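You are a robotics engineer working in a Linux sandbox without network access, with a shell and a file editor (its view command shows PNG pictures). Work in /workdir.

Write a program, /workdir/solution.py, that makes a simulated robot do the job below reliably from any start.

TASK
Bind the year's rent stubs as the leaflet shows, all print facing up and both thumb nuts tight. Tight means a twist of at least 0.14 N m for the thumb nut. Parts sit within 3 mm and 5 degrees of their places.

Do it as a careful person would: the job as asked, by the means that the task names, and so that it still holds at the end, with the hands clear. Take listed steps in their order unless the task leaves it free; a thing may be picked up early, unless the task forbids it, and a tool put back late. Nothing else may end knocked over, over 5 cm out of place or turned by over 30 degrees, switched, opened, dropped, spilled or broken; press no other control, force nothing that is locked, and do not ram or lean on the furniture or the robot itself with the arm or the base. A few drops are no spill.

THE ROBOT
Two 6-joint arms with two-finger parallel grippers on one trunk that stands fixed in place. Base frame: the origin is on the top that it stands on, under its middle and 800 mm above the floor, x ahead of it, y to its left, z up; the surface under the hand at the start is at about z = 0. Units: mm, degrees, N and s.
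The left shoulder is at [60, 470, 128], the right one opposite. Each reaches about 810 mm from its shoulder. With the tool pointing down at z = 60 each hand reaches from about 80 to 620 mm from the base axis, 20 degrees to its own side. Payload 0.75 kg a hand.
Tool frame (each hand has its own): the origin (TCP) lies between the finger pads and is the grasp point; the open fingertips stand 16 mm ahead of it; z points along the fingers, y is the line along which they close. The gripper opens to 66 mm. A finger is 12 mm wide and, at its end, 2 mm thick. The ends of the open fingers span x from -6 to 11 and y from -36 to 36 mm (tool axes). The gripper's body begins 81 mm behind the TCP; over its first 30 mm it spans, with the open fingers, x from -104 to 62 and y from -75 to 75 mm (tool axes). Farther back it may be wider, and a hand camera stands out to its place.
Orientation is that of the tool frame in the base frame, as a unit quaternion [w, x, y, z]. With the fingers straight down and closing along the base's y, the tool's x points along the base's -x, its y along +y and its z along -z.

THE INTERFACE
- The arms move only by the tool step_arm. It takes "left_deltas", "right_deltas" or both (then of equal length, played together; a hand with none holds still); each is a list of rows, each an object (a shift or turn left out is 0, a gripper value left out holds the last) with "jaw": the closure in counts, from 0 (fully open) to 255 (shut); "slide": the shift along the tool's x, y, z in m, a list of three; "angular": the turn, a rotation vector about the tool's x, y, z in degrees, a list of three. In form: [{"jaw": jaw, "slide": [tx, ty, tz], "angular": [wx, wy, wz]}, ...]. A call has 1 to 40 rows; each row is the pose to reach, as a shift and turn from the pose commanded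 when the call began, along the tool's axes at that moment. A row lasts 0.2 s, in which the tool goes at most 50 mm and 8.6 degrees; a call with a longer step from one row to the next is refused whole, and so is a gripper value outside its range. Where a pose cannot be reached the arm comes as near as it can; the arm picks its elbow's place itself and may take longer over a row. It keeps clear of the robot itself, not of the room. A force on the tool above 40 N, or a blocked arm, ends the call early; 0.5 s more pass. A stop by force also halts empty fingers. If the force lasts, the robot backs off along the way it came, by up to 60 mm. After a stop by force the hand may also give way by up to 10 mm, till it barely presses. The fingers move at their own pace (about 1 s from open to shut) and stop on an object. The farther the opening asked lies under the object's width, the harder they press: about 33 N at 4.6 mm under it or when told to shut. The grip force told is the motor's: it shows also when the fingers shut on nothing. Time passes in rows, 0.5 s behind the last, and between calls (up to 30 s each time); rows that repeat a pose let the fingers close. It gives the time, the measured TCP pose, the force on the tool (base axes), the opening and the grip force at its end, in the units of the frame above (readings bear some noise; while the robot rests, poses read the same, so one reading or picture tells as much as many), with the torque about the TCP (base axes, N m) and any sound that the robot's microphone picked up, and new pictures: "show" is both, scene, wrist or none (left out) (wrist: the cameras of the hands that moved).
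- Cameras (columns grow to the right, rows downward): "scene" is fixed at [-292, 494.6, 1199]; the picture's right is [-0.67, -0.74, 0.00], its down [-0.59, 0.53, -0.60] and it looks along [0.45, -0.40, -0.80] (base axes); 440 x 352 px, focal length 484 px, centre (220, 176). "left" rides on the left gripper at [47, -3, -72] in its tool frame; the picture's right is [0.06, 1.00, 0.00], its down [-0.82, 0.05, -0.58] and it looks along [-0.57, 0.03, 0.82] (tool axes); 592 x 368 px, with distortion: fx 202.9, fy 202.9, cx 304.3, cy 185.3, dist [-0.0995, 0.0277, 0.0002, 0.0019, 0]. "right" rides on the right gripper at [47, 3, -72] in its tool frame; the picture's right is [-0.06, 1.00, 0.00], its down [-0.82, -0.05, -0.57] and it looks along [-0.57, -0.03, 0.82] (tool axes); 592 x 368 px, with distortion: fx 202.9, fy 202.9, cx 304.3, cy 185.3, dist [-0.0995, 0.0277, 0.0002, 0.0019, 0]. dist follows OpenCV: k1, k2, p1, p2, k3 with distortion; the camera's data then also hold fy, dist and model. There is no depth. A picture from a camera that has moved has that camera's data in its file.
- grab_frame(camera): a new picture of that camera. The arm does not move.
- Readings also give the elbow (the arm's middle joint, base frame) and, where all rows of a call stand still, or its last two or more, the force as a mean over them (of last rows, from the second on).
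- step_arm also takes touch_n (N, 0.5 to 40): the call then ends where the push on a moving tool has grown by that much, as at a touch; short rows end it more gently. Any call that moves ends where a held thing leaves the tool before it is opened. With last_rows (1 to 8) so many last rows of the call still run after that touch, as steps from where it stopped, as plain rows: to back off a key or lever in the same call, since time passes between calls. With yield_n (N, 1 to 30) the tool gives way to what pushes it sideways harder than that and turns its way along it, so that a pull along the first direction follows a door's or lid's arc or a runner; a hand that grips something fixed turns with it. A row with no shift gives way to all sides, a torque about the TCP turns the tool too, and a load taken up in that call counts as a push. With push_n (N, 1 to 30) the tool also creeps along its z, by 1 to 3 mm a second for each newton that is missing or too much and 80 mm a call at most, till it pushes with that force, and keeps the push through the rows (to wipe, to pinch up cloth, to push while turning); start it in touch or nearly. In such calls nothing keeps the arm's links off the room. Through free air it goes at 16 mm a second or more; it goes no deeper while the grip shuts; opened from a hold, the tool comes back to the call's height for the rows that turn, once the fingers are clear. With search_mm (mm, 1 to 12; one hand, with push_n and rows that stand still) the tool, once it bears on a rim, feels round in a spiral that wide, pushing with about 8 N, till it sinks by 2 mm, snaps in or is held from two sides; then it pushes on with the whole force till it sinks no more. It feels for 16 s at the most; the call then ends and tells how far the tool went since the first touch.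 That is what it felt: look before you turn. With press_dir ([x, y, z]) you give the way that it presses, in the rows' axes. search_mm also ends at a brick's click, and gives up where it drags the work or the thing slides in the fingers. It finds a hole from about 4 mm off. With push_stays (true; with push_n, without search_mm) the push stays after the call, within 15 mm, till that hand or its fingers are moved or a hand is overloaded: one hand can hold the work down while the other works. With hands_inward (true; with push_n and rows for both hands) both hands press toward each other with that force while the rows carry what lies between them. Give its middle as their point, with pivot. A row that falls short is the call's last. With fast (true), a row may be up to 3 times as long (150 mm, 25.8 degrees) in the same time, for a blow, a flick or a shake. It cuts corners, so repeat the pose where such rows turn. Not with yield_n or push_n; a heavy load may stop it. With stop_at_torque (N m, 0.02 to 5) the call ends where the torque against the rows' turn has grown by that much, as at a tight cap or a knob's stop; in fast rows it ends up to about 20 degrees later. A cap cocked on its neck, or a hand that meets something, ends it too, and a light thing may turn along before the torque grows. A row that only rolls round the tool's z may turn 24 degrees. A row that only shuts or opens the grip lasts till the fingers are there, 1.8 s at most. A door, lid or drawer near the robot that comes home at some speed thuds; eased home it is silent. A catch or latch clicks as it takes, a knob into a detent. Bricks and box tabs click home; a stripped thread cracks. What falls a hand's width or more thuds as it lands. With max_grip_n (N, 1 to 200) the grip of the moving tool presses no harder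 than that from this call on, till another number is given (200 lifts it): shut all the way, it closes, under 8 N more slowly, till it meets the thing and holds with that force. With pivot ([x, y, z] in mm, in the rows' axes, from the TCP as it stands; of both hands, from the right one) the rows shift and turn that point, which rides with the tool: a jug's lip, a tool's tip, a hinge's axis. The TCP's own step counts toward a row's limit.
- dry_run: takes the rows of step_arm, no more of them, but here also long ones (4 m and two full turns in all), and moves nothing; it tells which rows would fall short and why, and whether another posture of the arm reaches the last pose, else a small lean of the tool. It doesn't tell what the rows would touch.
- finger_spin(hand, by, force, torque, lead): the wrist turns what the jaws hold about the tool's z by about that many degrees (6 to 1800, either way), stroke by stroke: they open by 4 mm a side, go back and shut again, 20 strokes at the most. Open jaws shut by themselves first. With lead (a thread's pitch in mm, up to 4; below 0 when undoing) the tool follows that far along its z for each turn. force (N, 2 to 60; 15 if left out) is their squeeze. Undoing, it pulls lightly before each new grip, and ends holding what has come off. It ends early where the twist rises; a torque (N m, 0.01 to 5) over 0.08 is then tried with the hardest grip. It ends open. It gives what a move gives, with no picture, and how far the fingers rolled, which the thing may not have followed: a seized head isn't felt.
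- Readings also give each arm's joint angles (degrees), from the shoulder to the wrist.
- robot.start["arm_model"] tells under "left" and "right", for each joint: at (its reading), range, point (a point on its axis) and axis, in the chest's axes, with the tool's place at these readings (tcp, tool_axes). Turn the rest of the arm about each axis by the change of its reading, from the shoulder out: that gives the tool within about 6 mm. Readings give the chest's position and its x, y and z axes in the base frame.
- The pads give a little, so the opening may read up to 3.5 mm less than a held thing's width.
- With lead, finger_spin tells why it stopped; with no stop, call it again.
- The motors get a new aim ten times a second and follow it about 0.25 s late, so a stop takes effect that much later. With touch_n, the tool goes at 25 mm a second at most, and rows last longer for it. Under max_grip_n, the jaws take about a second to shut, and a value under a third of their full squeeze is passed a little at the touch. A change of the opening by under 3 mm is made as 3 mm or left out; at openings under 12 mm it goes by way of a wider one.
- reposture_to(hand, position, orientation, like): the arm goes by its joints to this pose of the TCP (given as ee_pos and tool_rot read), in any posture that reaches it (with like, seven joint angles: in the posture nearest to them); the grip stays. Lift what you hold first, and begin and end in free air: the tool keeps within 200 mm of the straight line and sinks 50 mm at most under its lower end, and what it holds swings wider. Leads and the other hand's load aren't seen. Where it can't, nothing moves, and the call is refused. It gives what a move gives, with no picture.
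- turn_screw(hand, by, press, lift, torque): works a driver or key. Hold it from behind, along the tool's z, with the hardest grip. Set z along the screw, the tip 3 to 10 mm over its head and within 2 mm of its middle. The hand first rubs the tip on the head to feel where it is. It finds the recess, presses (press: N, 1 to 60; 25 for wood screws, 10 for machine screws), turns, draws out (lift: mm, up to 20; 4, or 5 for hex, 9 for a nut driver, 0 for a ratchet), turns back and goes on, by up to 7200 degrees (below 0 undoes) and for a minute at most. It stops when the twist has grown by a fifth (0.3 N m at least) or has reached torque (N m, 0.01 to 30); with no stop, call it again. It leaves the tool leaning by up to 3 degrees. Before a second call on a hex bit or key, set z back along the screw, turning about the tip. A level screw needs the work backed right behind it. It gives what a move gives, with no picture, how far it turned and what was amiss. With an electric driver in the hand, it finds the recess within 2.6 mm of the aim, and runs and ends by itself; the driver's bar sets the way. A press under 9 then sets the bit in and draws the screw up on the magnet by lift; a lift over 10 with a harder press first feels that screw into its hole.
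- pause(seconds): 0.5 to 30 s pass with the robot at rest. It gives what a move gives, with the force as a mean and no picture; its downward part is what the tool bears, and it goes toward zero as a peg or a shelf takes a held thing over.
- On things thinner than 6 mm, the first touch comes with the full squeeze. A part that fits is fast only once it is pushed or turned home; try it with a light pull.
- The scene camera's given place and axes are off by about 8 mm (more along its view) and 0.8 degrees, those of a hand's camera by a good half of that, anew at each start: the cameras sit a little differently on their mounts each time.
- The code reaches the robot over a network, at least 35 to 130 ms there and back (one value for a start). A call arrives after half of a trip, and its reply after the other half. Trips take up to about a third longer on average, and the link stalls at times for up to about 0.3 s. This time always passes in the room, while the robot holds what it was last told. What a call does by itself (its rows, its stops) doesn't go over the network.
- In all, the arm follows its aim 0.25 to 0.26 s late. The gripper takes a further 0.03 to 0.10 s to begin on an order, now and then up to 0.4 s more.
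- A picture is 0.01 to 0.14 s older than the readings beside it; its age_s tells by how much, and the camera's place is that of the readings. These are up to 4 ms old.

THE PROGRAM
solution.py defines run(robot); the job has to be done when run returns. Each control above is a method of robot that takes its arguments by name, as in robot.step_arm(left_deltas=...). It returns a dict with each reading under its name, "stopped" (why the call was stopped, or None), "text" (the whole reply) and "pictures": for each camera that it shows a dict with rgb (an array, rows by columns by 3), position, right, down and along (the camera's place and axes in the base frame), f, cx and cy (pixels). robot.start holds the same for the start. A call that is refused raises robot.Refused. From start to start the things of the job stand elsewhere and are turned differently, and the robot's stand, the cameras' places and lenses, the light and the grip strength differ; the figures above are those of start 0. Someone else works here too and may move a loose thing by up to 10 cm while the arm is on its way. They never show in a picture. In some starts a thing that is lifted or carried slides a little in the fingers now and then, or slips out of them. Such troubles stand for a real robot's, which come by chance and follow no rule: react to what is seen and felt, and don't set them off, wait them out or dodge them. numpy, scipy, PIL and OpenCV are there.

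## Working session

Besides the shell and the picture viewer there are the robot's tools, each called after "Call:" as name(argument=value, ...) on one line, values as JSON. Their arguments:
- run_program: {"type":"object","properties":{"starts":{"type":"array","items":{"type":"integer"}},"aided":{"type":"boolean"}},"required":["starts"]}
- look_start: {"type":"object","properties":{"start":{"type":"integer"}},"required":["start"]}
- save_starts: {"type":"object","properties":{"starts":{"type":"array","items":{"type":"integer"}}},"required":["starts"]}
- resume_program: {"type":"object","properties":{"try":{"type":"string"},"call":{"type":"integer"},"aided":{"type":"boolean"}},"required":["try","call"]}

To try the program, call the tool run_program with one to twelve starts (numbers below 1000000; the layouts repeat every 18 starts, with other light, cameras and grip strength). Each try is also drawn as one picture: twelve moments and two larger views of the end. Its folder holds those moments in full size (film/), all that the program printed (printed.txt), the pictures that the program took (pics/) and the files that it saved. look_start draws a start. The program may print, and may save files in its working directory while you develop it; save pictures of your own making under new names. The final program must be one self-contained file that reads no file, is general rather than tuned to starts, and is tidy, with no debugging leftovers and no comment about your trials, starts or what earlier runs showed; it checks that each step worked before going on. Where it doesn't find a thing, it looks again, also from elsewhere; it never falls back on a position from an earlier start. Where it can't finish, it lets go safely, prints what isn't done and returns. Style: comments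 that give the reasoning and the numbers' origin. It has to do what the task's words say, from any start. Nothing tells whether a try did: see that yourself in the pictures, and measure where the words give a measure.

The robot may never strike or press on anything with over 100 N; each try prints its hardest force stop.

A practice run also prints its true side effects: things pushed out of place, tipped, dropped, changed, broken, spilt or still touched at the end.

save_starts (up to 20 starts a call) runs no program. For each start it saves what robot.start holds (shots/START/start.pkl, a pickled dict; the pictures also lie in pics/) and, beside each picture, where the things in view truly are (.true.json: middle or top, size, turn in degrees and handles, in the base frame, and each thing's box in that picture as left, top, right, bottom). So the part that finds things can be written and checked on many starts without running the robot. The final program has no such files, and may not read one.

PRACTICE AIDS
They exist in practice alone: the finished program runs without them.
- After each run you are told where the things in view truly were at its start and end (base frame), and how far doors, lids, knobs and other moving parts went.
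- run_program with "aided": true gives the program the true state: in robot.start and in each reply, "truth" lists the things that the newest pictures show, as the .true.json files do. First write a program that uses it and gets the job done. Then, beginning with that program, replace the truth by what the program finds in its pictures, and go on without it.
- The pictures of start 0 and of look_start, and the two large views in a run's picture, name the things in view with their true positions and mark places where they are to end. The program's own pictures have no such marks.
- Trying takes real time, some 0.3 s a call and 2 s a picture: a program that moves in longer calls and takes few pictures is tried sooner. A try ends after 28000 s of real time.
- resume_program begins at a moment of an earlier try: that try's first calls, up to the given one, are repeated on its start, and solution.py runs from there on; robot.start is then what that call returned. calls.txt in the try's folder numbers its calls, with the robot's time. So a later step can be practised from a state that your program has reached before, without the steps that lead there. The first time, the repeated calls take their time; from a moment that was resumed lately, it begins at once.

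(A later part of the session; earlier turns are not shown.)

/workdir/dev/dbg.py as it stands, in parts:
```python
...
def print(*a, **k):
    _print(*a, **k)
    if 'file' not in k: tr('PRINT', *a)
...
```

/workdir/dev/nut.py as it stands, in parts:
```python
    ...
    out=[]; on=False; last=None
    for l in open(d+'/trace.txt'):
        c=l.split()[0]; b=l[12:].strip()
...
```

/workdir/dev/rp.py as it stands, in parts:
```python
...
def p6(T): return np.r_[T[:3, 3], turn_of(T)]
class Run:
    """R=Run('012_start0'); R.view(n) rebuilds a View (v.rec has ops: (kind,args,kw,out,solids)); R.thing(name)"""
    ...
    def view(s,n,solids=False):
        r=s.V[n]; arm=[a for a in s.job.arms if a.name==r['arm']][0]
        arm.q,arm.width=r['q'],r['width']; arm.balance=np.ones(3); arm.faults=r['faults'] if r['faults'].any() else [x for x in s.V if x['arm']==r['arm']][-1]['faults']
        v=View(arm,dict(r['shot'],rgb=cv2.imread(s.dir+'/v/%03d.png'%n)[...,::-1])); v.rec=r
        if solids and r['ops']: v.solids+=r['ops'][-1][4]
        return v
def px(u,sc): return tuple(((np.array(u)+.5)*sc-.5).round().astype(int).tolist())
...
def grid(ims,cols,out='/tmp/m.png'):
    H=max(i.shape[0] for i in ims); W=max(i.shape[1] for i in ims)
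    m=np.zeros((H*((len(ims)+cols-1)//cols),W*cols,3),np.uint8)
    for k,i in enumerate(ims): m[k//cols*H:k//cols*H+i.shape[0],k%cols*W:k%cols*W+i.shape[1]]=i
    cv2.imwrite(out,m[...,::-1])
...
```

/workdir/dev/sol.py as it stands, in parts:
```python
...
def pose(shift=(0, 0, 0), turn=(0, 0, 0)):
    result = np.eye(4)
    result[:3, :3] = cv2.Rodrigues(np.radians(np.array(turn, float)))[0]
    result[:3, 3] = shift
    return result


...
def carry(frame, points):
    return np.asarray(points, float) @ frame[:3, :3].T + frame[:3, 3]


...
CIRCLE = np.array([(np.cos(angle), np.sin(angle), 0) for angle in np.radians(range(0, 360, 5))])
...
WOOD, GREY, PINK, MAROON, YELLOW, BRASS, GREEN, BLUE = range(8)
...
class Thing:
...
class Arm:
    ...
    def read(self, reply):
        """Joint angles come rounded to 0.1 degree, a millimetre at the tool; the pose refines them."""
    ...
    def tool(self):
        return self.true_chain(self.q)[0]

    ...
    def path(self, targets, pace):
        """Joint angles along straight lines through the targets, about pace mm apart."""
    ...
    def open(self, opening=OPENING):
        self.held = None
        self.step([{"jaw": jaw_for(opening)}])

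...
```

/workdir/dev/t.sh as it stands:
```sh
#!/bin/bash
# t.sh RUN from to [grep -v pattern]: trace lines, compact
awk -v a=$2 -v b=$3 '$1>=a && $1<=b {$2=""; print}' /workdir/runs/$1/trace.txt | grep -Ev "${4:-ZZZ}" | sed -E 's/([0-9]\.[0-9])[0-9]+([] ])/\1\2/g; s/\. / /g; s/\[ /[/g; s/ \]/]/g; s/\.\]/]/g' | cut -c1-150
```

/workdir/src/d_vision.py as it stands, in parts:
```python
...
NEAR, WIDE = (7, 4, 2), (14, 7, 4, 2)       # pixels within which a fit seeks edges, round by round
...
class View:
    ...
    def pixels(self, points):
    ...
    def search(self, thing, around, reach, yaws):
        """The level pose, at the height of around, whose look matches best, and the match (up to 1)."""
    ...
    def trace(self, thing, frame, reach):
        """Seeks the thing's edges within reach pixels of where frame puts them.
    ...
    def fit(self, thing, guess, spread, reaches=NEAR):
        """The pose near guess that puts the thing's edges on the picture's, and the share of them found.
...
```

```bash
cd /workdir && for r in 037_start33; do dev/t.sh $r 326 458 "search|CHOICE" | head -120; done
```

```text
326  move l [220 300 180] err [0.4 -0.9 2.8 -0.3 -0.2 0.1] F [2.2, -5.5, 1.8] w 65.7
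326  == add ['right thumb nut']
326  == take ['left', 'right thumb nut']
326  == find ['left', 'right thumb nut']
327  move l [210 200 220] err [0.3 -0.6 -0.9 0.1 0.1 -0.1] F [-3.0, 5.6, -3.3] w 65.7
329  move l [170 162 72] err [-0.7 -0.9 -0.6 -0.1 -0.1 -0.3] F [-0.4, -0.7, 2.8] w 65.7
330  SPOT v90 right thumb nut True [170.9 199.8 22] yaw -90 tilt [0 0] share 1.00
332  move l [171 200 43] err [0.9 0.1 -0.6 -0.1 0.1 -0.2] F [0.1, -1.2, 3.1] w 33.0
333  move l [171 200 27] err [1.2 -0.9 -0.1 -0.1 0.1 0.0] F [1.6, -0.1, 2.4] w 33.0
334  shut 20.7 16.0
335  move l [171 200 57] err [-0.1 -1.0 0.6 -0.0 0.1 -0.0] F [-0.5, 0.4, -4.3] w 20.7
336  v91 fit right thumb nut z 53.2 d [-0.6 0.4 0 0.1 -0.0 -0] share 0.71
336  == thread ['left', 'right thumb nut', <itertools.cycle object at 0x7f24bba003c0>]
337  move l [220 -10 115] err [-1.7 2.1 -1.0 0.4 0.0 0.0] F [-2.4, 8.7, -1.5] w 20.7
338  v92 fit right thumb nut z 109.0 d [0.1 0.0 0 0.1 -0.2 0] share 0.94
338  v92 fit label z 59.4 d [5.4 0.5 0 -0 0 -0.1] share 1.00
338  v92 fit clamp bar z 63.4 d [-0.1 -0.6 -0 -0 0 0.4] share 0.72
339  move l [226 -52 99] err [-1.5 -0.2 1.4 -0.3 -0.1 0.0] F [0.6, -0.2, 3.2] w 20.7
340  move l [226 -52 98] err [-1.2 -0.2 -0.5 0.0 0.0 -0.0] F [-2.8, 5.4, -1.6] w 20.7
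341  move l [226 -52 98] err [-0.4 -0.3 0.5 -0.0 0.0 -0.0] F [-0.7, -0.4, -1.9] w 20.7
342  move l [226 -52 90] err [-0.1 -1.3 3.5 -0.4 -0.1 -0.0] F [0.6, -2.7, 2.0] w 19.8
343  v93 fit right thumb nut z 88.6 d [1.0 0.0 0 -0.0 0.0 -0] share 0.97
343  SUNK right thumb nut 0.4
344  move l [226 -51 102] err [-0.4 -0.1 -1.5 0.2 -0.0 -0.0] F [1.4, -4.6, -2.7] w 19.8
345  move l [221 -11 115] err [2.2 0.1 -6.4 0.7 0.1 0.0] F [2.3, -8.9, 0.1] w 19.8
346  v94 fit right thumb nut z 103.5 d [-0.0 0.1 -0 -0.1 0.1 0] share 1.00
346  v94 fit label z 59.4 d [3.5 0.0 0 -0 0 -0.4] share 1.00
346  v94 fit clamp bar z 63.4 d [-0.1 -0.6 -0 -0 0 0.4] share 0.77
347  move l [225 -51 99] err [-0.1 -0.3 3.9 -0.7 -0.1 -0.0] F [-0.7, 2.0, 1.6] w 19.8
348  move l [225 -51 98] err [-0.4 0.4 1.5 -0.0 0.0 -0] F [-3.7, 11.7, -2.3] w 19.8
349  move l [225 -51 90] err [-0.4 -0.1 3.7 -0.3 0.0 -0.0] F [-0.3, -2.3, 2.4] w 19.8
350  v95 fit right thumb nut z 88.7 d [0.0 -0.1 -0 0 0.0 0] share 0.97
350  SUNK right thumb nut 0.3
351  move l [225 -51 102] err [-0.4 0.6 -0.0 -0.0 0.0 -0.0] F [-3.9, 11.0, -3.1] w 19.8
352  move l [221 -11 115] err [0.3 0.4 -5.1 0.6 0.1 -0.0] F [3.2, -8.8, 1.2] w 19.8
353  v96 fit right thumb nut z 104.8 d [-0.0 0.0 0 -0.0 0.1 -0] share 1.00
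353  v96 fit label z 59.4 d [1.7 0.1 0 -0 -0 -0.4] share 1.00
353  v96 fit clamp bar z 63.4 d [-0.1 -0.5 -0 -0 0 0.3] share 0.83
354  move l [225 -52 99] err [-0.6 0.1 4.0 -0.3 -0.2 0.0] F [-0.2, 2.7, 1.8] w 19.8
355  move l [225 -52 98] err [-1.1 -0.2 2.4 -0.1 0 -0.0] F [-4.3, 11.8, -2.0] w 19.8
356  move l [225 -52 98] err [0.0 -0.2 0.5 -0.2 -0.2 -0.0] F [0.6, -4.3, 1.5] w 19.8
357  move l [225 -52 90] err [0.7 -0.7 3.3 -0.4 0.0 0.1] F [2.5, -10.9, 9.8] w 19.8
358  v97 fit right thumb nut z 88.4 d [0.1 -0.0 -0 -0.0 0.0 -0] share 0.93
358  SUNK right thumb nut 0.6
359  move l [225 -52 102] err [0.3 -0.0 1.7 -0.1 0.1 0.0] F [-1.1, 4.8, -2.8] w 19.8
359  == put_back ['left']
360  move l [170 200 52] err [0.6 -0.9 1.4 0.0 -0.0 0.0] F [0.2, -0.7, 3.5] w 19.8
361  move l [170 200 29] err [0.1 -1.0 0.3 0.0 0.1 -0.4] F [0.2, -0.8, 3.1] w 19.8
362  == find ['left', 'right thumb nut']
363  move l [151 200 220] err [0.2 0.8 1.5 -0.1 0.1 -0.1] F [0.8, -1.4, -3.9] w 65.4
364  == take ['left', 'right thumb nut']
364  == right_up ['left', 'right thumb nut']
365  move l [179 191 72] err [0.3 0.5 0.4 0.1 -0.0 -0.0] F [0.6, -0.3, 2.6] w 65.4
367  move l [179 108 72] err [0.0 -1.4 0.6 -0.0 0.0 0.3] F [1.0, -1.0, 2.9] w 65.4
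368  REST v99 0 [180.5 145.5 17.2 0] from [178.9 145.8 17] 0.84
369  move l [179 108 72] err [0.4 0.3 0.5 -0.3 0.0 -0.1] F [0.9, -1.0, 2.7] w 65.4
370  SPOT v101 right thumb nut True [180.1 145.6 22] yaw -90 tilt [0 0] share 1.00
372  move l [180 146 43] err [0.6 -0.4 0.4 -0.2 -0.1 -0.2] F [-0.1, -0.7, 3.3] w 31.5
373  move l [180 146 27] err [-0.3 -1.4 -0.4 -0.2 -0.1 0.1] F [0.3, -0.7, 3.0] w 31.5
374  shut 19.8 16.3
375  move l [180 146 57] err [0.6 -0.0 0.1 0.0 0.2 -0.1] F [-1.8, -0.1, -5.3] w 19.8
376  v102 fit right thumb nut z 54.4 d [1.7 0.3 0 0.0 -0.1 -0] share 1.00
376  == thread ['left', 'right thumb nut', <itertools.cycle object at 0x7f24bba003c0>]
377  move l [221 -12 115] err [-0.8 3.8 -3.1 0.3 0.0 0.1] F [-2.4, 8.7, -1.9] w 19.8
378  v103 fit right thumb nut z 108.5 d [0.2 0.0 -0 -0.1 0.0 -0] share 1.00
378  v103 fit label z 59.4 d [4.9 -0.0 -0 0 -0 -0.3] share 1.00
378  v103 fit clamp bar z 63.4 d [-0.0 -0.5 -0 -0 -0 0.5] share 0.88
379  move l [225 -48 97] err [0.4 -1.0 3.0 -0.5 -0.1 0.1] F [1.3, 0.5, 1.7] w 19.8
380  move l [225 -48 96] err [0.1 -0.4 1.5 -0.3 -0.1 -0.0] F [-0.3, 0.4, 2.0] w 19.8
381  move l [225 -48 88] err [-0.1 0.1 -1.6 -0.0 0.0 -0.1] F [-2.3, 5.1, -0.4] w 19.8
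382  v104 fit right thumb nut z 83.3 d [0.2 -0.0 0 0.0 -0.0 -0] share 0.82
382  SUNK right thumb nut 5.7
384  move l [226 -47 120] err [-0.1 0.5 -4.1 0.3 0.1 0.0] F [-3.5, 11.4, -3.6] w 29.7
385  move l [220 -10 115] err [1.5 -1.2 -5.5 0.5 0.1 -0.0] F [2.2, -7.4, 1.2] w 65.7
386  INPLACE right thumb nut 1
387  move l [220 300 180] err [2.3 -1.6 3.0 -0.2 -0.3 -0.0] F [1.7, -5.0, 1.1] w 65.7
387  == add ['left thumb nut']
387  == take ['left', 'left thumb nut']
387  == find ['left', 'left thumb nut']
388  move l [210 200 220] err [-0.4 0.2 -1.6 0.3 0.1 -0.2] F [-2.2, 5.1, -2.0] w 65.7
389  == right_up ['left', 'left thumb nut']
390  move l [170 245 72] err [-0.1 -0.1 1.3 0.1 -0.0 0.0] F [0.4, -0.8, 2.5] w 65.7
392  move l [170 162 72] err [-0.3 -1.5 0.9 -0 0.1 0.1] F [0.6, -1.3, 3.1] w 65.7
393  REST v107 0 [171.4 200.6 16.8 0] from [170 200 17] 0.85
394  move l [170 162 72] err [0.6 -2.1 0.6 -0.1 0.0 -0.0] F [0.6, -1.2, 3.1] w 65.7
395  SPOT v109 left thumb nut True [171.3 200.6 22] yaw -90 tilt [-0 -0] share 1.00
397  move l [171 201 43] err [0.5 -0.8 -0.0 0.1 -0.0 0.0] F [-1.1, -0.9, 3.1] w 32.4
398  move l [171 201 27] err [0.1 -1.2 0.0 0.1 0.2 -0.4] F [-0.4, -0.6, 3.1] w 32.4
399  shut 19.8 16.1
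400  move l [171 201 57] err [0.3 -1.0 0.6 -0.4 0.0 -0.1] F [0.3, -1.0, -4.7] w 19.8
401  v110 fit left thumb nut z 52.9 d [-0.1 0.6 -0 -0.0 -0.0 -0] share 1.00
401  == thread ['left', 'left thumb nut', <itertools.cycle object at 0x7f24c21fc200>]
402  move l [220 -10 115] err [-0.2 3.5 -0.9 0.2 0.1 0.2] F [-0.8, 6.2, 0.4] w 19.8
403  v111 fit left thumb nut z 108.8 d [-1.1 -0.1 -0 -0.1 0.0 -0] share 0.59
403  v111 fit label z 59.4 d [4.7 -0.0 0 -0 -0 -0.4] share 1.00
403  v111 fit clamp bar z 63.4 d [-0.1 -0.5 -0 -0 -0 0.5] share 0.87
404  move l [215 27 99] err [0.6 0.6 -4.0 0.4 0.2 -0.0] F [1.5, -5.0, 0.4] w 19.8
405  move l [215 27 98] err [0.1 0.5 -2.9 0.3 0.1 -0.0] F [2.3, -6.4, -2.4] w 19.8
406  move l [215 27 98] err [0.0 -0.0 0.4 -0.1 0.0 -0.0] F [0.5, 0.0, -4.3] w 19.8
407  move l [215 27 90] err [-0.0 -0.9 5.4 -0.2 0.0 -0.0] F [0.4, 0.2, 8.7] w 19.8
408  v112 fit left thumb nut z 90.4 d [-0.2 -0.2 -0 0.0 0.1 -0] share 0.89
408  SUNK left thumb nut -1.5
409  move l [215 26 102] err [-0.0 -1.1 0.8 -0.0 0.0 -0.0] F [1.0, -2.8, -3.4] w 19.8
410  move l [220 -11 115] err [-0.8 2.2 -0.4 -0.0 -0.0 -0.1] F [-1.0, 2.4, 0.8] w 19.8
411  v113 fit left thumb nut z 109.3 d [0.0 0.4 -0 -0.1 0.0 0] share 0.59
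411  v113 fit label z 59.4 d [6.0 -0.2 -0 0 -0 -0.4] share 1.00
411  v113 fit clamp bar z 63.4 d [-0.1 -0.5 -0 -0 -0 0.5] share 0.84
412  move l [214 26 99] err [1.2 -0.3 -1.7 0.1 0.1 -0.0] F [1.3, -4.1, 0.8] w 19.8
413  move l [214 26 98] err [1 -0.1 0.4 0.0 0.1 -0.0] F [3.3, -8.2, -1.6] w 19.8
414  move l [214 26 98] err [0.4 -0.5 0.9 -0.1 0.1 0.0] F [3.8, -9.3, -1.3] w 19.8
415  move l [214 26 90] err [-0.2 -1.1 5.2 -0.3 -0.0 -0.0] F [0.8, -1.5, 12.7] w 19.8
416  v114 fit left thumb nut z 90.2 d [-0.1 -0.1 -0 -0.1 0.1 -0] share 0.89
416  SUNK left thumb nut -1.2
417  move l [215 26 102] err [-0.1 -0.8 0.1 -0.1 -0.0 0.0] F [1.3, -1.3, -4.4] w 19.8
418  move l [221 -11 115] err [-2.6 1.3 -2.7 0.3 0.0 -0.1] F [-2.7, 9.9, -0.7] w 19.8
419  v115 fit left thumb nut z 107.0 d [0.1 0.3 -0 -0.0 0 0] share 0.59
419  v115 fit label z 59.4 d [6.1 -0.2 0 -0 0 -0.6] share 1.00
419  v115 fit clamp bar z 63.4 d [0.0 -0.4 -0 -0 -0 0.5] share 0.68
420  move l [215 25 99] err [-0.3 -0.8 -3.0 0.3 0.1 0.2] F [1.6, -6.2, 1.4] w 19.8
421  move l [215 25 98] err [-0.0 -0.3 0.5 -0.1 -0.0 0.1] F [1.2, -7.9, -1.5] w 19.8
```

```bash
cd /workdir && cat > dev/ne2.py <<'E'
import sys,glob,re; sys.path.insert(0,'dev')
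from rp import *
ims=[]
for run in sys.argv[1:]:
    R=Run(run); t=open(R.dir+'/trace.txt').read(); k=0
    for n,r in enumerate(R.V):
        if r['held'] and 'nut' in r['held'] and 'engage' in r['by'] and 'thread' in R.V[n-1]['by']:
            s=re.search(r' %d +\S+ SUNK .* (\S+)'%r['call'],t).group(1)
            w=R.view(n-1); bar=[o for o in w.rec['ops'] if o[0]=='fit' and o[1][0]=='clamp bar'][-1][3][0]; B=bar@pose((0,-15,-57.4))
            u=w.pixels(carry(B,(-44,8,62))); sc=4
            im2=cv2.resize(cv2.getRectSubPix(w.rgb,(61,61),tuple(map(float,u))),None,fx=sc,fy=sc,interpolation=cv2.INTER_CUBIC)
            for z,rad,c in ((57.4,3.25,(0,255,255)),(69,2.5,(0,255,0))):
                for p in w.pixels(carry(B,CIRCLE[::9]*rad+(-40,15,z))): cv2.circle(im2,px(p-u+(30,30),sc),0,c)
            for p in w.pixels(carry(B,[(-56,y,57.4) for y in range(8,23,2)])): cv2.circle(im2,px(p-u+(30,30),sc),0,(0,255,255))
            cv2.putText(im2,f'{run[9:]} v{n-1} {r["held"][0]} {s}',(2,12),0,.4,(0,255,0)); k+=1
            if k<=2: ims+=[im2]
grid(ims[:20],5)
E
python dev/ne2.py 037_start{18,28,30,33,34,35} 031_start{1,2,3,5}
```

```text
(no output)
```

View /tmp/m.png

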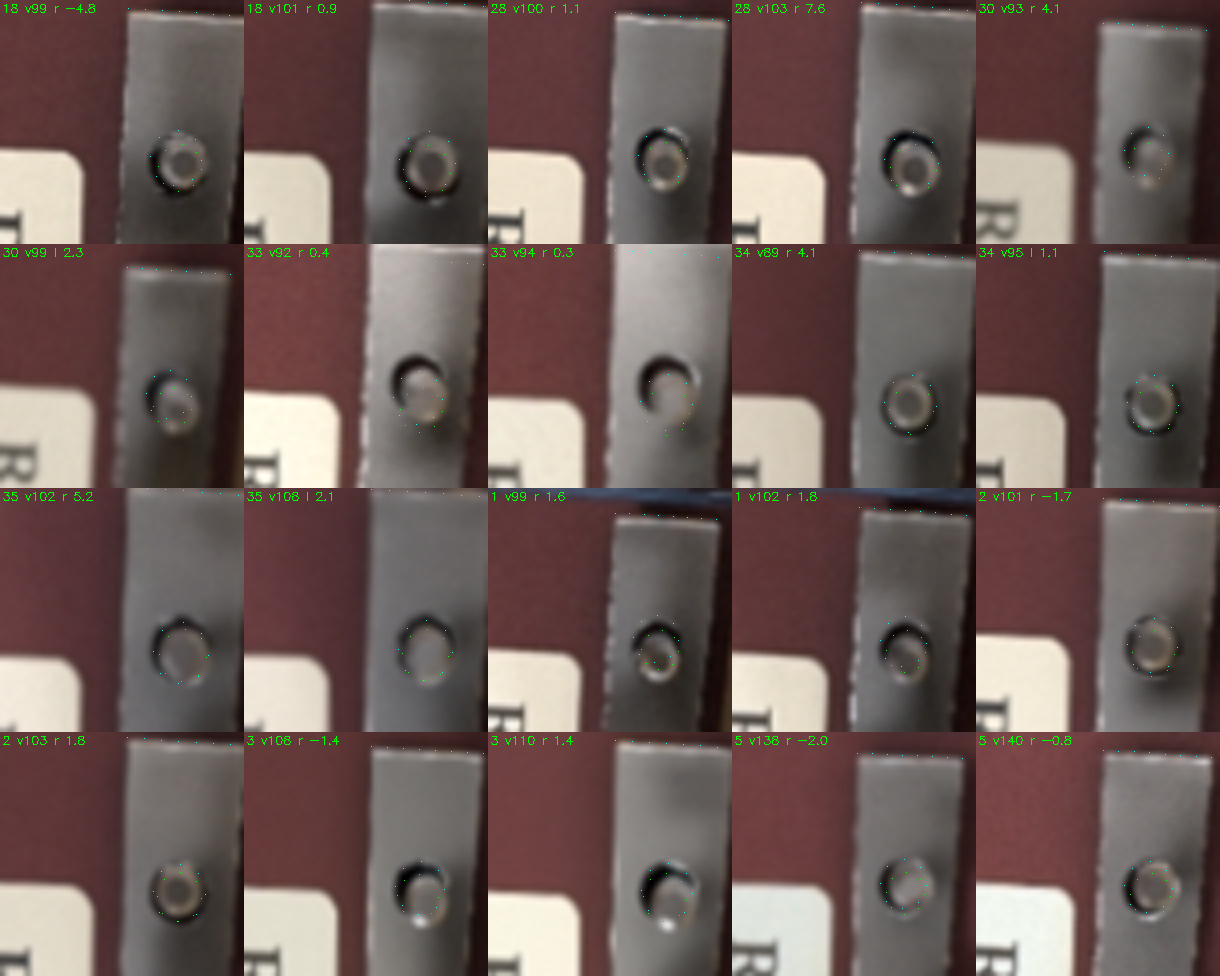

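```bash
cd /workdir && dev/t.sh 037_start18 340 540 "search|CHOICE|move|label|clamp" | head -120
```

```text
340  == add ['right thumb nut']
340  == take ['left', 'right thumb nut']
340  == find ['left', 'right thumb nut']
344  SPOT v97 right thumb nut True [228.5 158.1 22] yaw -90 tilt [-0 -0] share 1.00
348  shut 21.1 17.7
350  v98 fit right thumb nut z 51.6 d [0 0 0 -0 0 0] share 0.00
350  v98 fit right thumb nut z 51.6 d [-5.4 -0.8 -0 0.4 0.1 0] share 0.57
350  == thread ['left', 'right thumb nut', <itertools.cycle object at 0x7f7b766b0480>]
352  v99 fit right thumb nut z 105.5 d [0.0 -0.2 -0 0.4 0.2 0] share 0.57
359  v100 fit right thumb nut z 93.9 d [0.0 -0.4 0 0.0 -0.0 0] share 0.36
359  v100 fit right thumb nut z 93.8 d [-2.8 0.4 -0 0.2 0.1 -0] share 0.50
359  SUNK right thumb nut -4.8
362  v101 fit right thumb nut z 96.4 d [-0.1 0.1 -0 0.1 0.0 0] share 0.55
369  v102 fit right thumb nut z 88.1 d [0.8 -0.8 0 0 -0.0 0] share 0.22
369  v102 fit right thumb nut z 88.1 d [-3.2 -0.9 -0 0.0 0.0 0] share 0.24
369  SUNK right thumb nut 0.9
371  v103 fit right thumb nut z 85.2 d [-1.0 0.3 0 0.1 0.0 0] share 0.37
371  v103 fit right thumb nut z 85.2 d [-1.0 1.2 0 0.0 0.0 0] share 0.42
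371  SUNK right thumb nut 3.8
374  v104 fit right thumb nut z 99.4 d [-0.0 1.4 -0 -0.0 -0.0 -0] share 0.57
377  v105 fit right thumb nut z 86.3 d [-0.0 0.3 -0 -0.1 0 -0] share 0.46
377  SUNK right thumb nut 2.7
379  v106 fit right thumb nut z 84.6 d [0.4 -0.7 -0 -0.0 0.0 -0] share 0.44
379  v106 fit right thumb nut z 84.6 d [0.3 0.6 -0 -0.1 0.0 0] share 0.32
379  SUNK right thumb nut 4.4
385  INPLACE right thumb nut 0
385  == find ['left', 'right thumb nut']
389  == take ['left', 'right thumb nut']
389  == right_up ['left', 'right thumb nut']
393  REST v111 0 [225.2 226.2 18.9 0] from [224 226 17] 0.78
395  SPOT v113 right thumb nut True [225.3 226.1 22] yaw -90 tilt [0 0] share 1.00
399  shut 21.1 17.3
401  v114 fit right thumb nut z 51.7 d [1.4 0.3 0 0.1 -0.0 -0] share 0.92
401  == thread ['left', 'right thumb nut', <itertools.cycle object at 0x7f7b766b0480>]
403  v115 fit right thumb nut z 106.1 d [-0.1 0.0 0 0.1 -0.1 0] share 0.95
407  v116 fit right thumb nut z 85.7 d [0.0 -0.0 0 0.0 -0.1 0] share 0.76
407  SUNK right thumb nut 3.3
409  v117 fit right thumb nut z 82.3 d [0.0 0.0 0 0.0 -0.1 0] share 0.76
409  SUNK right thumb nut 6.7
413  INPLACE right thumb nut 1
414  == add ['left thumb nut']
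414  == take ['left', 'left thumb nut']
414  == find ['left', 'left thumb nut']
425  == take ['right', 'left thumb nut']
425  == find ['right', 'left thumb nut']
427  == right_up ['right', 'left thumb nut']
431  REST v125 90 [191.4 -98.0 13.0 -60] from [192 -102 17] 0.49
439  shut 19.9 19.2
443  == right_up ['right', 'left thumb nut']
448  REST v127 90 [296.6 -260.8 17.1 90] from [297.0 -262.7 15.5] 0.65
453  shut 19.9 18.9
456  == right_up ['right', 'left thumb nut']
460  REST v129 0 [297.1 -260.6 17.2 0] from [297.0 -262.7 15.5] 0.80
462  SPOT v131 left thumb nut True [297.4 -261.1 22] yaw -90 tilt [0 0] share 1.00
466  shut 19.5 19.2
468  v132 fit left thumb nut z 51.1 d [-0.5 0.2 0 -0.0 0.0 0] share 1.00
468  == thread ['right', 'left thumb nut', <itertools.cycle object at 0x7f7b76752080>]
470  v133 fit left thumb nut z 108.0 d [1.4 -0.1 -0 0.0 -0.1 -0] share 0.96
473  v134 fit left thumb nut z 90.6 d [-0.2 -0.0 -0 0.0 -0.1 -0] share 1.00
473  SUNK left thumb nut -1.6
476  v135 fit left thumb nut z 104.3 d [0.1 0.0 0 0.0 -0.1 -0] share 0.96
481  v136 fit left thumb nut z 90.8 d [-0.1 -0.0 -0 0.0 -0.1 -0] share 1.00
481  SUNK left thumb nut -1.8
484  v137 fit left thumb nut z 103.7 d [1.8 -0.0 -0 0.0 -0.0 -0] share 0.96
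489  v138 fit left thumb nut z 91.7 d [-0.0 0 -0 0.0 -0.0 -0] share 0.92
489  SUNK left thumb nut -2.7
490  == put_back ['right']
493  == find ['right', 'left thumb nut']
495  == take ['right', 'left thumb nut']
495  == right_up ['right', 'left thumb nut']
499  REST v140 0 [298.4 -258.7 17.9 0] from [297.4 -259.1 17] 0.79
501  SPOT v142 left thumb nut True [298.0 -259.0 22] yaw -90 tilt [0 -0] share 1.00
505  shut 19.5 19.0
507  v143 fit left thumb nut z 51.2 d [-0.0 0.2 0 -0.0 0.0 -0] share 1.00
507  == thread ['right', 'left thumb nut', <itertools.cycle object at 0x7f7b76752080>]
508  TEXT step_arm heard: thud | stopped in row 8 (right hand): the held thing left the tool; the commanded pose is now the measured one
509  == find ['right', 'left thumb nut']
513  == take ['right', 'left thumb nut']
513  == right_up ['right', 'left thumb nut']
517  REST v145 0 [274.6 -195.2 17.9 0] from [274.6 -195.1 17] 0.83
519  SPOT v147 left thumb nut True [274.8 -195.1 22] yaw -90 tilt [-0 -0] share 1.00
523  shut 21.1 18.9
525  v148 fit left thumb nut z 50.6 d [-0.3 0.3 0 0.0 0.0 0] share 0.86
525  == thread ['right', 'left thumb nut', <itertools.cycle object at 0x7f7b76752080>]
527  v149 fit left thumb nut z 107.9 d [0.1 -0.0 -0 -0.0 -0.0 -0] share 0.92
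532  v150 fit left thumb nut z 85.0 d [-0.1 -0.0 -0 -0.0 0.1 0] share 0.97
532  SUNK left thumb nut 4.0
536  INPLACE left thumb nut 1
537  == tighten ['right thumb nut', 0]
537  == hold_down ['left']
```

```bash
cd /workdir && python /tmp/ne.py 037_start18
```

```text
(no output)
```

View /tmp/m.png

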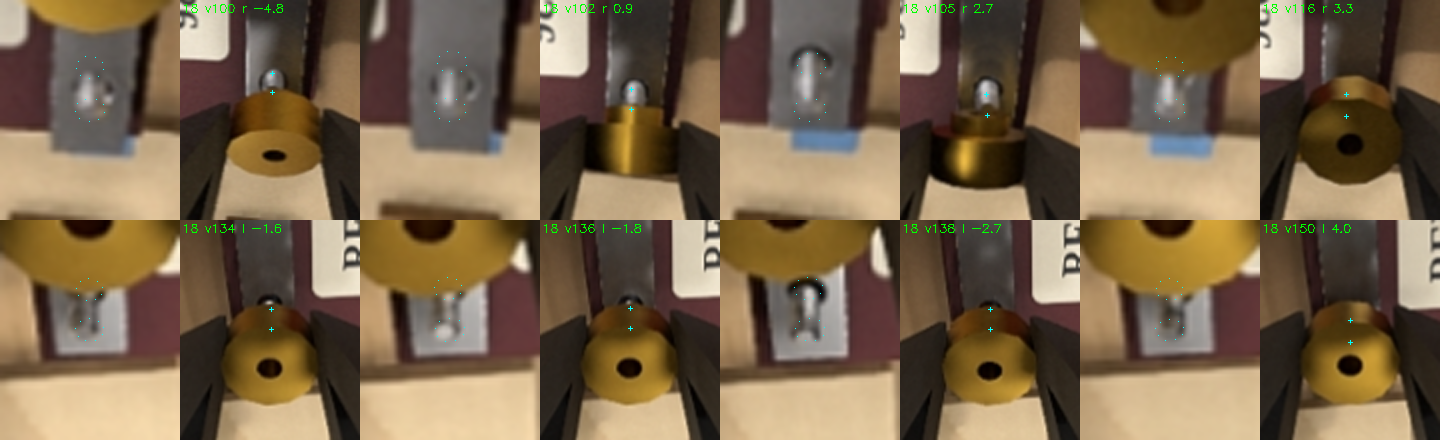

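```bash
cd /workdir && cat > /tmp/nt.py <<'E'
import sys,glob,re; sys.path.insert(0,'dev')
from rp import *
old=sol.classify
def cl(rgb,light):
    c=old(rgb,light); red, green, blue = np.moveaxis(np.log(rgb + np.float32(2)), -1, 0); a,b=red-green,blue-green
    c[(b<-.75)&(a>.25)]=BRASS
    return c
sol.classify=cl
class Nut(Thing):
    def edges(s,eye):
        p=CIRCLE*s.size[0]/2; p[CIRCLE@eye>s.size[0]/2,2]=-10
        return p,CIRCLE
nut=Nut('n',BRASS,(21.8,21.8,14),22,1)
for run in sys.argv[1:]:
    R=Run(run); t=open(R.dir+'/trace.txt').read(); o=[]
    for n,r in enumerate(R.V):
        if r['held'] and 'nut' in r['held'] and 'regard' in r['by']:
            s=re.search(r' %d +\S+ SUNK .* (\S+)'%r['call'],t)
            v=R.view(n); g=v.tool@r['grip']
            f,sh=max((v.fit(nut,g,(3,3,.05,.1,20,.1),re_) for re_ in ((3,2),WIDE)),key=lambda x:x[1])
            h=inv(v.tool)@f; 
            o.append(('\n  ' if 'lift' in r['by'] else '')+'v%d x%.1f t%.0f b%.1f s%.2f%s;'%(n,h[0,3],np.degrees(h[0,2]),carry(h,(0,0,-14))[0],sh,' S'+s.group(1) if s else ''))
    print(run,*o)
E
python /tmp/nt.py 037_start{18,28,30,33,34,35} 031_start{1,2,3,5,9}
```

```text
Traceback (most recent call last):
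  File "/tmp/nt.py", line 2, in <module>
    from rp import *
  File "/workdir/dev/rp.py", line 3, in <module>
    import sol
  File "/workdir/dev/sol.py", line 10, in <module>
    from scipy.optimize import least_squares
  File "scipy/linalg/_cythonized_array_utils.pyx", line 11, in init scipy.linalg._cythonized_array_utils
  File "/tmp/nt.py", line 3, in <module>
    old=sol.classify
        ^^^
NameError: name 'sol' is not defined
```

```bash
cd /workdir && sed 's/^old=sol/import sol; old=sol/' /tmp/nt.py > dev/nuttilt.py; rm /tmp/nt.py; rm -rf /tmp/__pycache__/nt.*; python dev/nuttilt.py 037_start{18,28,30,33,34,35} 031_start{1,2,3,5,9}
```

```text
037_start18 
  v98 x3.2 t5 b1.9 s0.37; v99 x1.8 t-20 b6.8 s0.54; v100 x1.9 t-33 b9.9 s0.64 S-4.8; v101 x6.7 t-11 b9.3 s0.38; v102 x5.2 t21 b0.2 s0.19 S0.9; v103 x6.8 t-16 b10.7 s0.26 S3.8; v104 x9.5 t1 b9.3 s0.35; v105 x9.0 t-4 b9.9 s0.32 S2.7; v106 x9.0 t-2 b9.4 s0.22 S4.4; 
  v114 x-0.5 t-1 b-0.3 s0.68; v115 x-0.0 t3 b-0.8 s0.85; v116 x-0.1 t3 b-0.8 s0.75 S3.3; v117 x-0.1 t4 b-1.1 s0.58 S6.7; 
  v132 x0.5 t7 b-1.2 s0.92; v133 x2.7 t15 b-1.1 s0.94; v134 x-0.3 t-8 b1.5 s0.88 S-1.6; v135 x-0.1 t-7 b1.6 s0.84; v136 x-0.3 t-7 b1.5 s0.92 S-1.8; v137 x0.4 t-14 b3.9 s0.76; v138 x0.3 t-14 b3.7 s0.82 S-2.7; 
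  v143 x0.6 t4 b-0.4 s0.92; 
  v148 x0.3 t5 b-0.9 s0.85; v149 x0.4 t5 b-0.9 s0.85; v150 x0.3 t6 b-1.2 s0.84 S4.0;
037_start28 
  v99 x2.9 t15 b-0.7 s0.92; v100 x2.8 t16 b-1.0 s0.89; v101 x0.1 t-7 b1.8 s0.80 S1.1; v102 x0.2 t-6 b1.8 s0.80 S0.3; v103 x0.3 t-5 b1.6 s0.82; v104 x-0.0 t-8 b2.0 s0.72 S7.6; 
  v108 x0.7 t-5 b2.0 s0.87; v109 x2.9 t15 b-0.8 s0.65; v110 x0.4 t-7 b2.0 s0.85 S3.6; v111 x-0.1 t-9 b2.0 s0.77 S7.3;
037_start30 
  v92 x1.1 t6 b-0.3 s0.90; v93 x1.3 t9 b-0.9 s0.97; v94 x0.4 t4 b-0.6 s0.64 S4.1; 
  v98 x2.7 t-12 b5.5 s0.78; v99 x5.9 t20 b1.0 s0.70; v100 x2.8 t-14 b6.1 s0.95 S2.3; v101 x6.4 t18 b1.9 s0.91 S4.3;
037_start33 
  v91 x2.0 t8 b0.1 s0.75; v92 x2.2 t11 b-0.4 s0.89; v93 x-0.2 t-0 b-0.1 s0.91 S0.4; v94 x-0.1 t0 b-0.2 s0.93; v95 x-0.1 t0 b-0.2 s0.94 S0.3; v96 x-0.1 t-0 b-0.1 s0.96; v97 x0.0 t2 b-0.4 s0.94 S0.6; 
  v102 x0.1 t18 b-4.2 s0.94; v103 x-2.2 t1 b-2.3 s0.91; v104 x-2.0 t3 b-2.8 s0.87 S5.7; 
  v110 x1.6 t5 b0.5 s0.88; v111 x3.6 t15 b-0.0 s0.67; v112 x1.0 t-9 b3.2 s0.85 S-1.5; v113 x4.0 t17 b-0.1 s0.64; v114 x1.0 t-9 b3.3 s0.89 S-1.2; v115 x4.0 t17 b-0.1 s0.69; v116 x1.0 t-10 b3.3 s0.84 S-1.3; 
  v121 x0.5 t3 b-0.1 s0.91; v122 x1.7 t13 b-1.5 s0.70; v123 x0.3 t1 b-0.0 s0.83 S2.7; v124 x-0.2 t-0 b-0.1 s0.90 S7.0;
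037_start34 
  v88 x-1.4 t3 b-2.2 s0.78; v89 x-1.4 t4 b-2.4 s0.89; v90 x-1.5 t4 b-2.5 s0.76 S4.1; 
  v94 x0.2 t1 b0.1 s0.89; v95 x0.7 t4 b-0.3 s0.66; v96 x0.6 t4 b-0.3 s0.82 S1.1; v97 x0.4 t2 b-0.1 s0.82 S5.3;
037_start35 
  v101 x-3.1 t2 b-3.5 s0.84; v102 x-2.9 t4 b-3.9 s0.95; v103 x-3.2 t5 b-4.3 s0.52 S5.2; 
  v107 x-1.1 t1 b-1.3 s0.74; v108 x-2.6 t5 b-3.7 s0.63; v109 x-0.3 t14 b-3.8 s0.90 S2.1; v110 x-1.2 t7 b-3.1 s0.81 S7.1;
031_start1 v98 x3.7 t21 b-1.4 s0.76; v99 x-0.3 t-14 b3.2 s0.70; v100 x-1.1 t-21 b4.1 s0.83 S1.6; v101 x-1.1 t-21 b4.1 s0.89 S1.7; v102 x-1.3 t-22 b4.1 s0.87; v103 x-1.1 t-21 b4.0 s0.81 S1.8; v104 x-1.1 t-21 b4.0 s0.88 S1.9; v105 x-1.3 t-22 b4.1 s0.87; v106 x-1.2 t-21 b4.1 s0.83 S1.5; v107 x-1.2 t-21 b4.0 s0.89 S1.8; v108 x-1.3 t-22 b4.0 s0.87; v109 x-1.3 t-17 b2.9 s0.81 S-0.1; v110 x-1.3 t-22 b4.0 s0.85; v111 x-1.3 t-20 b3.6 s0.81 S1.2; v112 x-1.2 t-17 b3.0 s0.75 S2.2; v113 x-1.3 t-22 b4.0 s0.85; v114 x-1.3 t-18 b3.0 s0.78 S0.6; v115 x-1.3 t-22 b4.0 s0.88; v116 x-1.4 t-20 b3.5 s0.85 S-1.7; v117 x-1.3 t-22 b4.0 s0.83; v118 x-1.3 t-18 b3.1 s0.83 S-0.3; v119 x-1.3 t-22 b4.0 s0.85; v120 x-1.3 t-19 b3.4 s0.75 S2.1; v121 x0.7 t12 b-2.3 s0.78 S4.5; v128 x3.4 t21 b-1.6 s0.81; v129 x3.2 t20 b-1.8 s0.71; v130 x-1.2 t-16 b2.7 s0.73 S3.5; v131 x0.1 t-10 b2.6 s0.63 S4.3;
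031_start2 v100 x4.4 t20 b-0.4 s0.78; v101 x-0.2 t-17 b3.8 s0.59; v102 x-0.2 t-18 b4.1 s0.88 S-1.7; v103 x-0.2 t-18 b4.1 s0.88; v104 x-0.2 t-16 b3.8 s0.83 S1.8; v105 x3.1 t15 b-0.6 s0.66 S4.8; v110 x-0.4 t-16 b3.4 s0.81; v111 x3.5 t21 b-1.7 s0.53; v112 x-0.6 t-12 b2.4 s0.75 S-2.9; v113 x-1.0 t-16 b2.8 s0.58; v114 x-0.8 t-13 b2.5 s0.79 S-2.6; v115 x2.9 t19 b-1.8 s0.62; v116 x-0.4 t-13 b2.6 s0.81 S-1.9; v117 x2.9 t17 b-1.2 s0.67; v118 x3.5 t26 b-2.9 s0.88 S-1.4; v119 x4.4 t18 b0.0 s0.75; v120 x0.2 t-12 b3.2 s0.78 S-2.3; v121 x-0.2 t-14 b3.3 s0.67; v122 x0.2 t-12 b3.2 s0.81 S-2.4; v123 x-0.2 t-15 b3.4 s0.65; v124 x0.2 t-12 b3.1 s0.85 S-2.2; v125 x3.5 t17 b-0.7 s0.65; v126 x0.2 t-10 b2.8 s0.76 S-2.2; v127 x-2.4 t-24 b3.5 s0.56; v128 x3.7 t19 b-1.0 s0.90 S-1.9; v129 x-0.3 t-14 b3.2 s0.46; v130 x3.6 t18 b-0.8 s0.86 S-1.9; v134 x3.1 t21 b-2.1 s0.79; v135 x-1.4 t-16 b2.6 s0.65; v136 x-1.3 t-11 b1.4 s0.76 S-1.9; v137 x-4.3 t-26 b2.0 s0.58; v138 x-1.6 t-13 b1.5 s0.69 S-1.9; v139 x1.3 t16 b-2.6 s0.50; v140 x-1.1 t-10 b1.3 s0.79 S-1.8; v141 x1.6 t16 b-2.3 s0.55; v142 x-1.0 t-8 b1.0 s0.81 S-1.5; v143 x-4.3 t-25 b1.8 s0.53; v144 x-1.3 t-9 b1.0 s0.77 S-1.3; v145 x1.3 t15 b-2.2 s0.56; v146 x-2.0 t-14 b1.4 s0.76 S3.2; v147 x-0.7 t-7 b1.0 s0.73 S5.6;
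031_start3 v107 x3.5 t20 b-1.3 s0.78; v108 x-0.5 t-14 b2.8 s0.74; v109 x-2.5 t-18 b1.8 s0.87 S-1.4; v110 x-2.5 t-19 b2.1 s0.87; v111 x-2.5 t-17 b1.6 s0.91 S1.4; v112 x1.3 t16 b-2.5 s0.74 S4.9; v117 x0.1 t-13 b3.4 s0.70; v118 x3.8 t21 b-1.3 s0.67; v119 x-0.3 t-22 b5.0 s0.77 S-1.7; v120 x4.1 t14 b0.6 s0.61; v121 x-0.3 t-22 b5.0 s0.81 S2.1; v122 x6.0 t17 b1.7 s0.87 S5.0;
031_start5 v137 x-1.6 t-10 b1.0 s0.79; v138 x-1.9 t-12 b1.1 s0.77; v139 x-2.3 t-14 b1.2 s0.81 S-2.0; v140 x-2.3 t-16 b1.5 s0.84; v141 x-2.4 t-16 b1.5 s0.88 S-0.8; v142 x-2.4 t-17 b1.7 s0.88; v143 x-2.5 t-17 b1.7 s0.90 S-1.4; v144 x-2.5 t-18 b1.9 s0.85; v145 x-2.5 t-17 b1.6 s0.85 S2.3; v146 x2.0 t19 b-2.7 s0.60 S5.1; v151 x2.4 t20 b-2.5 s0.81; v152 x1.5 t17 b-2.5 s0.57; v153 x-1.4 t-6 b0.1 s0.81 S-1.1; v154 x-0.1 t8 b-2.0 s0.70; v155 x1.1 t16 b-2.7 s0.79 S-1.2; v156 x-0.2 t7 b-1.9 s0.76; v157 x-2.1 t-10 b0.4 s0.81 S-0.2; v158 x-0.1 t10 b-2.4 s0.65; v159 x-2.1 t-10 b0.3 s0.81 S2.6; v160 x0.6 t13 b-2.6 s0.75 S6.6;
031_start9 v94 x-1.4 t-12 b1.5 s0.81; v95 x-1.9 t-15 b1.9 s0.73; v96 x-1.5 t-14 b1.9 s0.85 S-2.6; v97 x-1.6 t-15 b2.2 s0.85; v98 x-1.5 t-14 b2.0 s0.88 S-2.2; v99 x-1.6 t-15 b2.1 s0.85; v100 x-1.7 t-17 b2.5 s0.88 S-1.7; v101 x-1.6 t-17 b2.6 s0.87; v102 x-1.5 t-16 b2.4 s0.87 S1.3; v103 x-0.8 t-8 b1.1 s0.77 S4.8; v111 x4.1 t21 b-1.0 s0.73; v112 x-0.2 t-18 b4.3 s0.48; v113 x4.1 t10 b1.6 s0.77 S-3.2; v114 x4.3 t13 b1.2 s0.65; v115 x-1.0 t-11 b1.6 s0.81 S-2.4; v116 x1.8 t16 b-2.2 s0.63; v117 x-1.1 t-11 b1.7 s0.84 S4.1;
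```

```bash
cd /workdir && cat > dev/bc.py <<'E'
import sys,glob,re; sys.path.insert(0,'dev')
from rp import *
for run in sys.argv[1:]:
    R=Run(run); k=0
    for n,r in enumerate(R.V):
        ops=[o for o in r['ops'] if o[0]=='fit' and o[1][0]=='label']
        if not ops: continue
        v=R.view(n); v.solids+=ops[0][4]; g=ops[0][1][1]
        old=[o for o in r['ops'] if o[0]=='fit' and o[1][0]=='clamp bar'][-1][3][0]
        label=Thing("label", GREY, (78,24.1,0),0,0); to=np.subtract((0,15,0),(0,-8.75,-4))
        f,s=v.fit(label,ops[0][3][0],(3,3,3,.1,.1,3),(5,2)); fb=f@pose(to)
        b,sb=v.fit(R.job.bound_bar,fb,(3,2,.05,.1,.1,1),(6,4,2))
        print(run[4:],n,r['arm'][0],r['by'][-6:],'label',p6(inv(old)@fb)[[0,1,2,5]],'%.2f'%s,'bar',p6(inv(old)@b)[[0,1,5]],'%.2f'%sb)
        k+=1
E
python dev/bc.py 037_start{18,28,30,33,34,35} | awk 'c[$1 $3]++<3'
```

```text
start18 99 l thread label [-0.47 -0.22  0.09  0.2 ] 1.00 bar [0.09 0.39 0.07] 0.58
start18 101 l thread label [-0.44 -0.19  0.05  0.04] 1.00 bar [ 0.07  0.23 -0.1 ] 0.67
start18 104 l thread label [-0.55 -0.26  0.13  0.19] 1.00 bar [ 0.12  0.08 -0.02] 0.98
start18 133 r thread label [0.08 0.02 1.24 0.17] 1.00 bar [0.09 0.4  0.03] 0.82
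start18 135 r thread label [ 0.06 -0.02  1.09  0.12] 1.00 bar [0.05 0.43 0.17] 0.80
start18 137 r thread label [0.07 0.03 1.25 0.21] 1.00 bar [0.07 0.43 0.26] 0.82
start28 100 l thread label [ 0.09  0.41 -0.78 -0.47] 1.00 bar [-0.01 -0.4  -0.24] 0.96
start28 103 l thread label [ 0.02  0.36 -1.24 -0.58] 1.00 bar [-0.08 -0.43 -0.3 ] 0.96
start28 109 l thread label [ 0.13  0.32 -1.02 -0.62] 1.00 bar [-0.09 -0.62 -0.6 ] 1.00
start28 114 r proach label [0.02 0.42 0.14 0.01] 1.00 bar [ 0.03 -0.35  0.1 ] 1.00
start28 122 r d_down label [ 0.09  0.51  1.28 -0.01] 1.00 bar [ 0.09 -0.23  0.03] 1.00
start28 133 r proach label [ 0.05  0.34  0.28 -0.03] 1.00 bar [ 0.05 -0.31  0.08] 1.00
start30 93 l thread label [ 0.09  0.28 -0.06 -0.49] 1.00 bar [-0.03 -0.05  0.13] 0.93
start30 99 l thread label [ 0.16  0.29  0.02 -0.43] 1.00 bar [-0.08 -0.18 -0.04] 1.00
start30 103 l d_down label [-0.07  0.18  0.29 -0.15] 1.00 bar [-0.06 -0.09  0.49] 1.00
start30 104 r proach label [ 0.06  0.15  0.46 -0.11] 1.00 bar [ 0.06 -0.06  0.42] 0.83
start30 112 r d_down label [ 0.07  0.15  0.45 -0.1 ] 1.00 bar [ 0.07 -0.04  0.3 ] 0.90
start30 123 r proach label [-0.03  0.09 -0.14 -0.11] 1.00 bar [-0.02 -0.09  0.4 ] 1.00
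start33 92 l thread label [ 0.06  0.66  0.38 -0.42] 1.00 bar [-1.84 -0.48 -0.29] 0.94
start33 94 l thread label [ 0.06  0.7   0.45 -0.44] 1.00 bar [-1.75 -0.33 -0.17] 0.94
start33 96 l thread label [ 0.12  0.6   0.12 -0.39] 1.00 bar [-1.76 -0.39 -0.25] 0.89
start33 127 r proach label [0.05 0.38 0.31 0.01] 1.00 bar [ 0.06 -0.44  0.25] 0.83
start33 135 r d_down label [ 0.07  0.38  0.32 -0.02] 1.00 bar [ 0.08 -0.48  0.15] 0.77
start33 144 r d_down label [0. 0. 0. 0.] 0.00 bar [0. 0. 0.] 0.00
start34 89 l thread label [-0.46  0.04 -0.03 -0.28] 1.00 bar [0.08 0.02 0.1 ] 0.93
start34 95 l thread label [-0.35  0.11  0.21 -0.14] 1.00 bar [0.08 0.02 0.08] 1.00
start34 99 l d_down label [-0.07  0.01  0.41 -0.09] 1.00 bar [-0.07  0.04  0.31] 1.00
start34 100 r proach label [ 0.08 -0.04  0.39 -0.01] 1.00 bar [0.08 0.08 0.08] 1.00
start34 108 r d_down label [ 0.08  0.01  0.3  -0.06] 1.00 bar [0.07 0.04 0.21] 1.00
start34 119 r proach label [-0.03 -0.03 -0.12 -0.03] 1.00 bar [-0.03  0.01  0.15] 1.00
start35 102 l thread label [ 0.77 -0.42  0.19  0.32] 1.00 bar [-0.35  0.4   0.48] 1.00
start35 108 l thread label [ 0.83 -0.41  0.2   0.24] 1.00 bar [-0.3   0.37  0.44] 1.00
start35 112 l d_down label [-0.07 -0.38  0.67  0.  ] 1.00 bar [-0.09  0.54  0.63] 1.00
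start35 113 r proach label [ 0.09 -0.37  0.47  0.11] 1.00 bar [0.08 0.7  0.28] 1.00
start35 121 r d_down label [ 0.06 -0.34  0.3   0.05] 1.00 bar [0.04 0.71 0.32] 0.83
start35 132 r proach label [-0.09 -0.45 -0.46 -0.05] 1.00 bar [-0.11  0.6   0.15] 1.00
```

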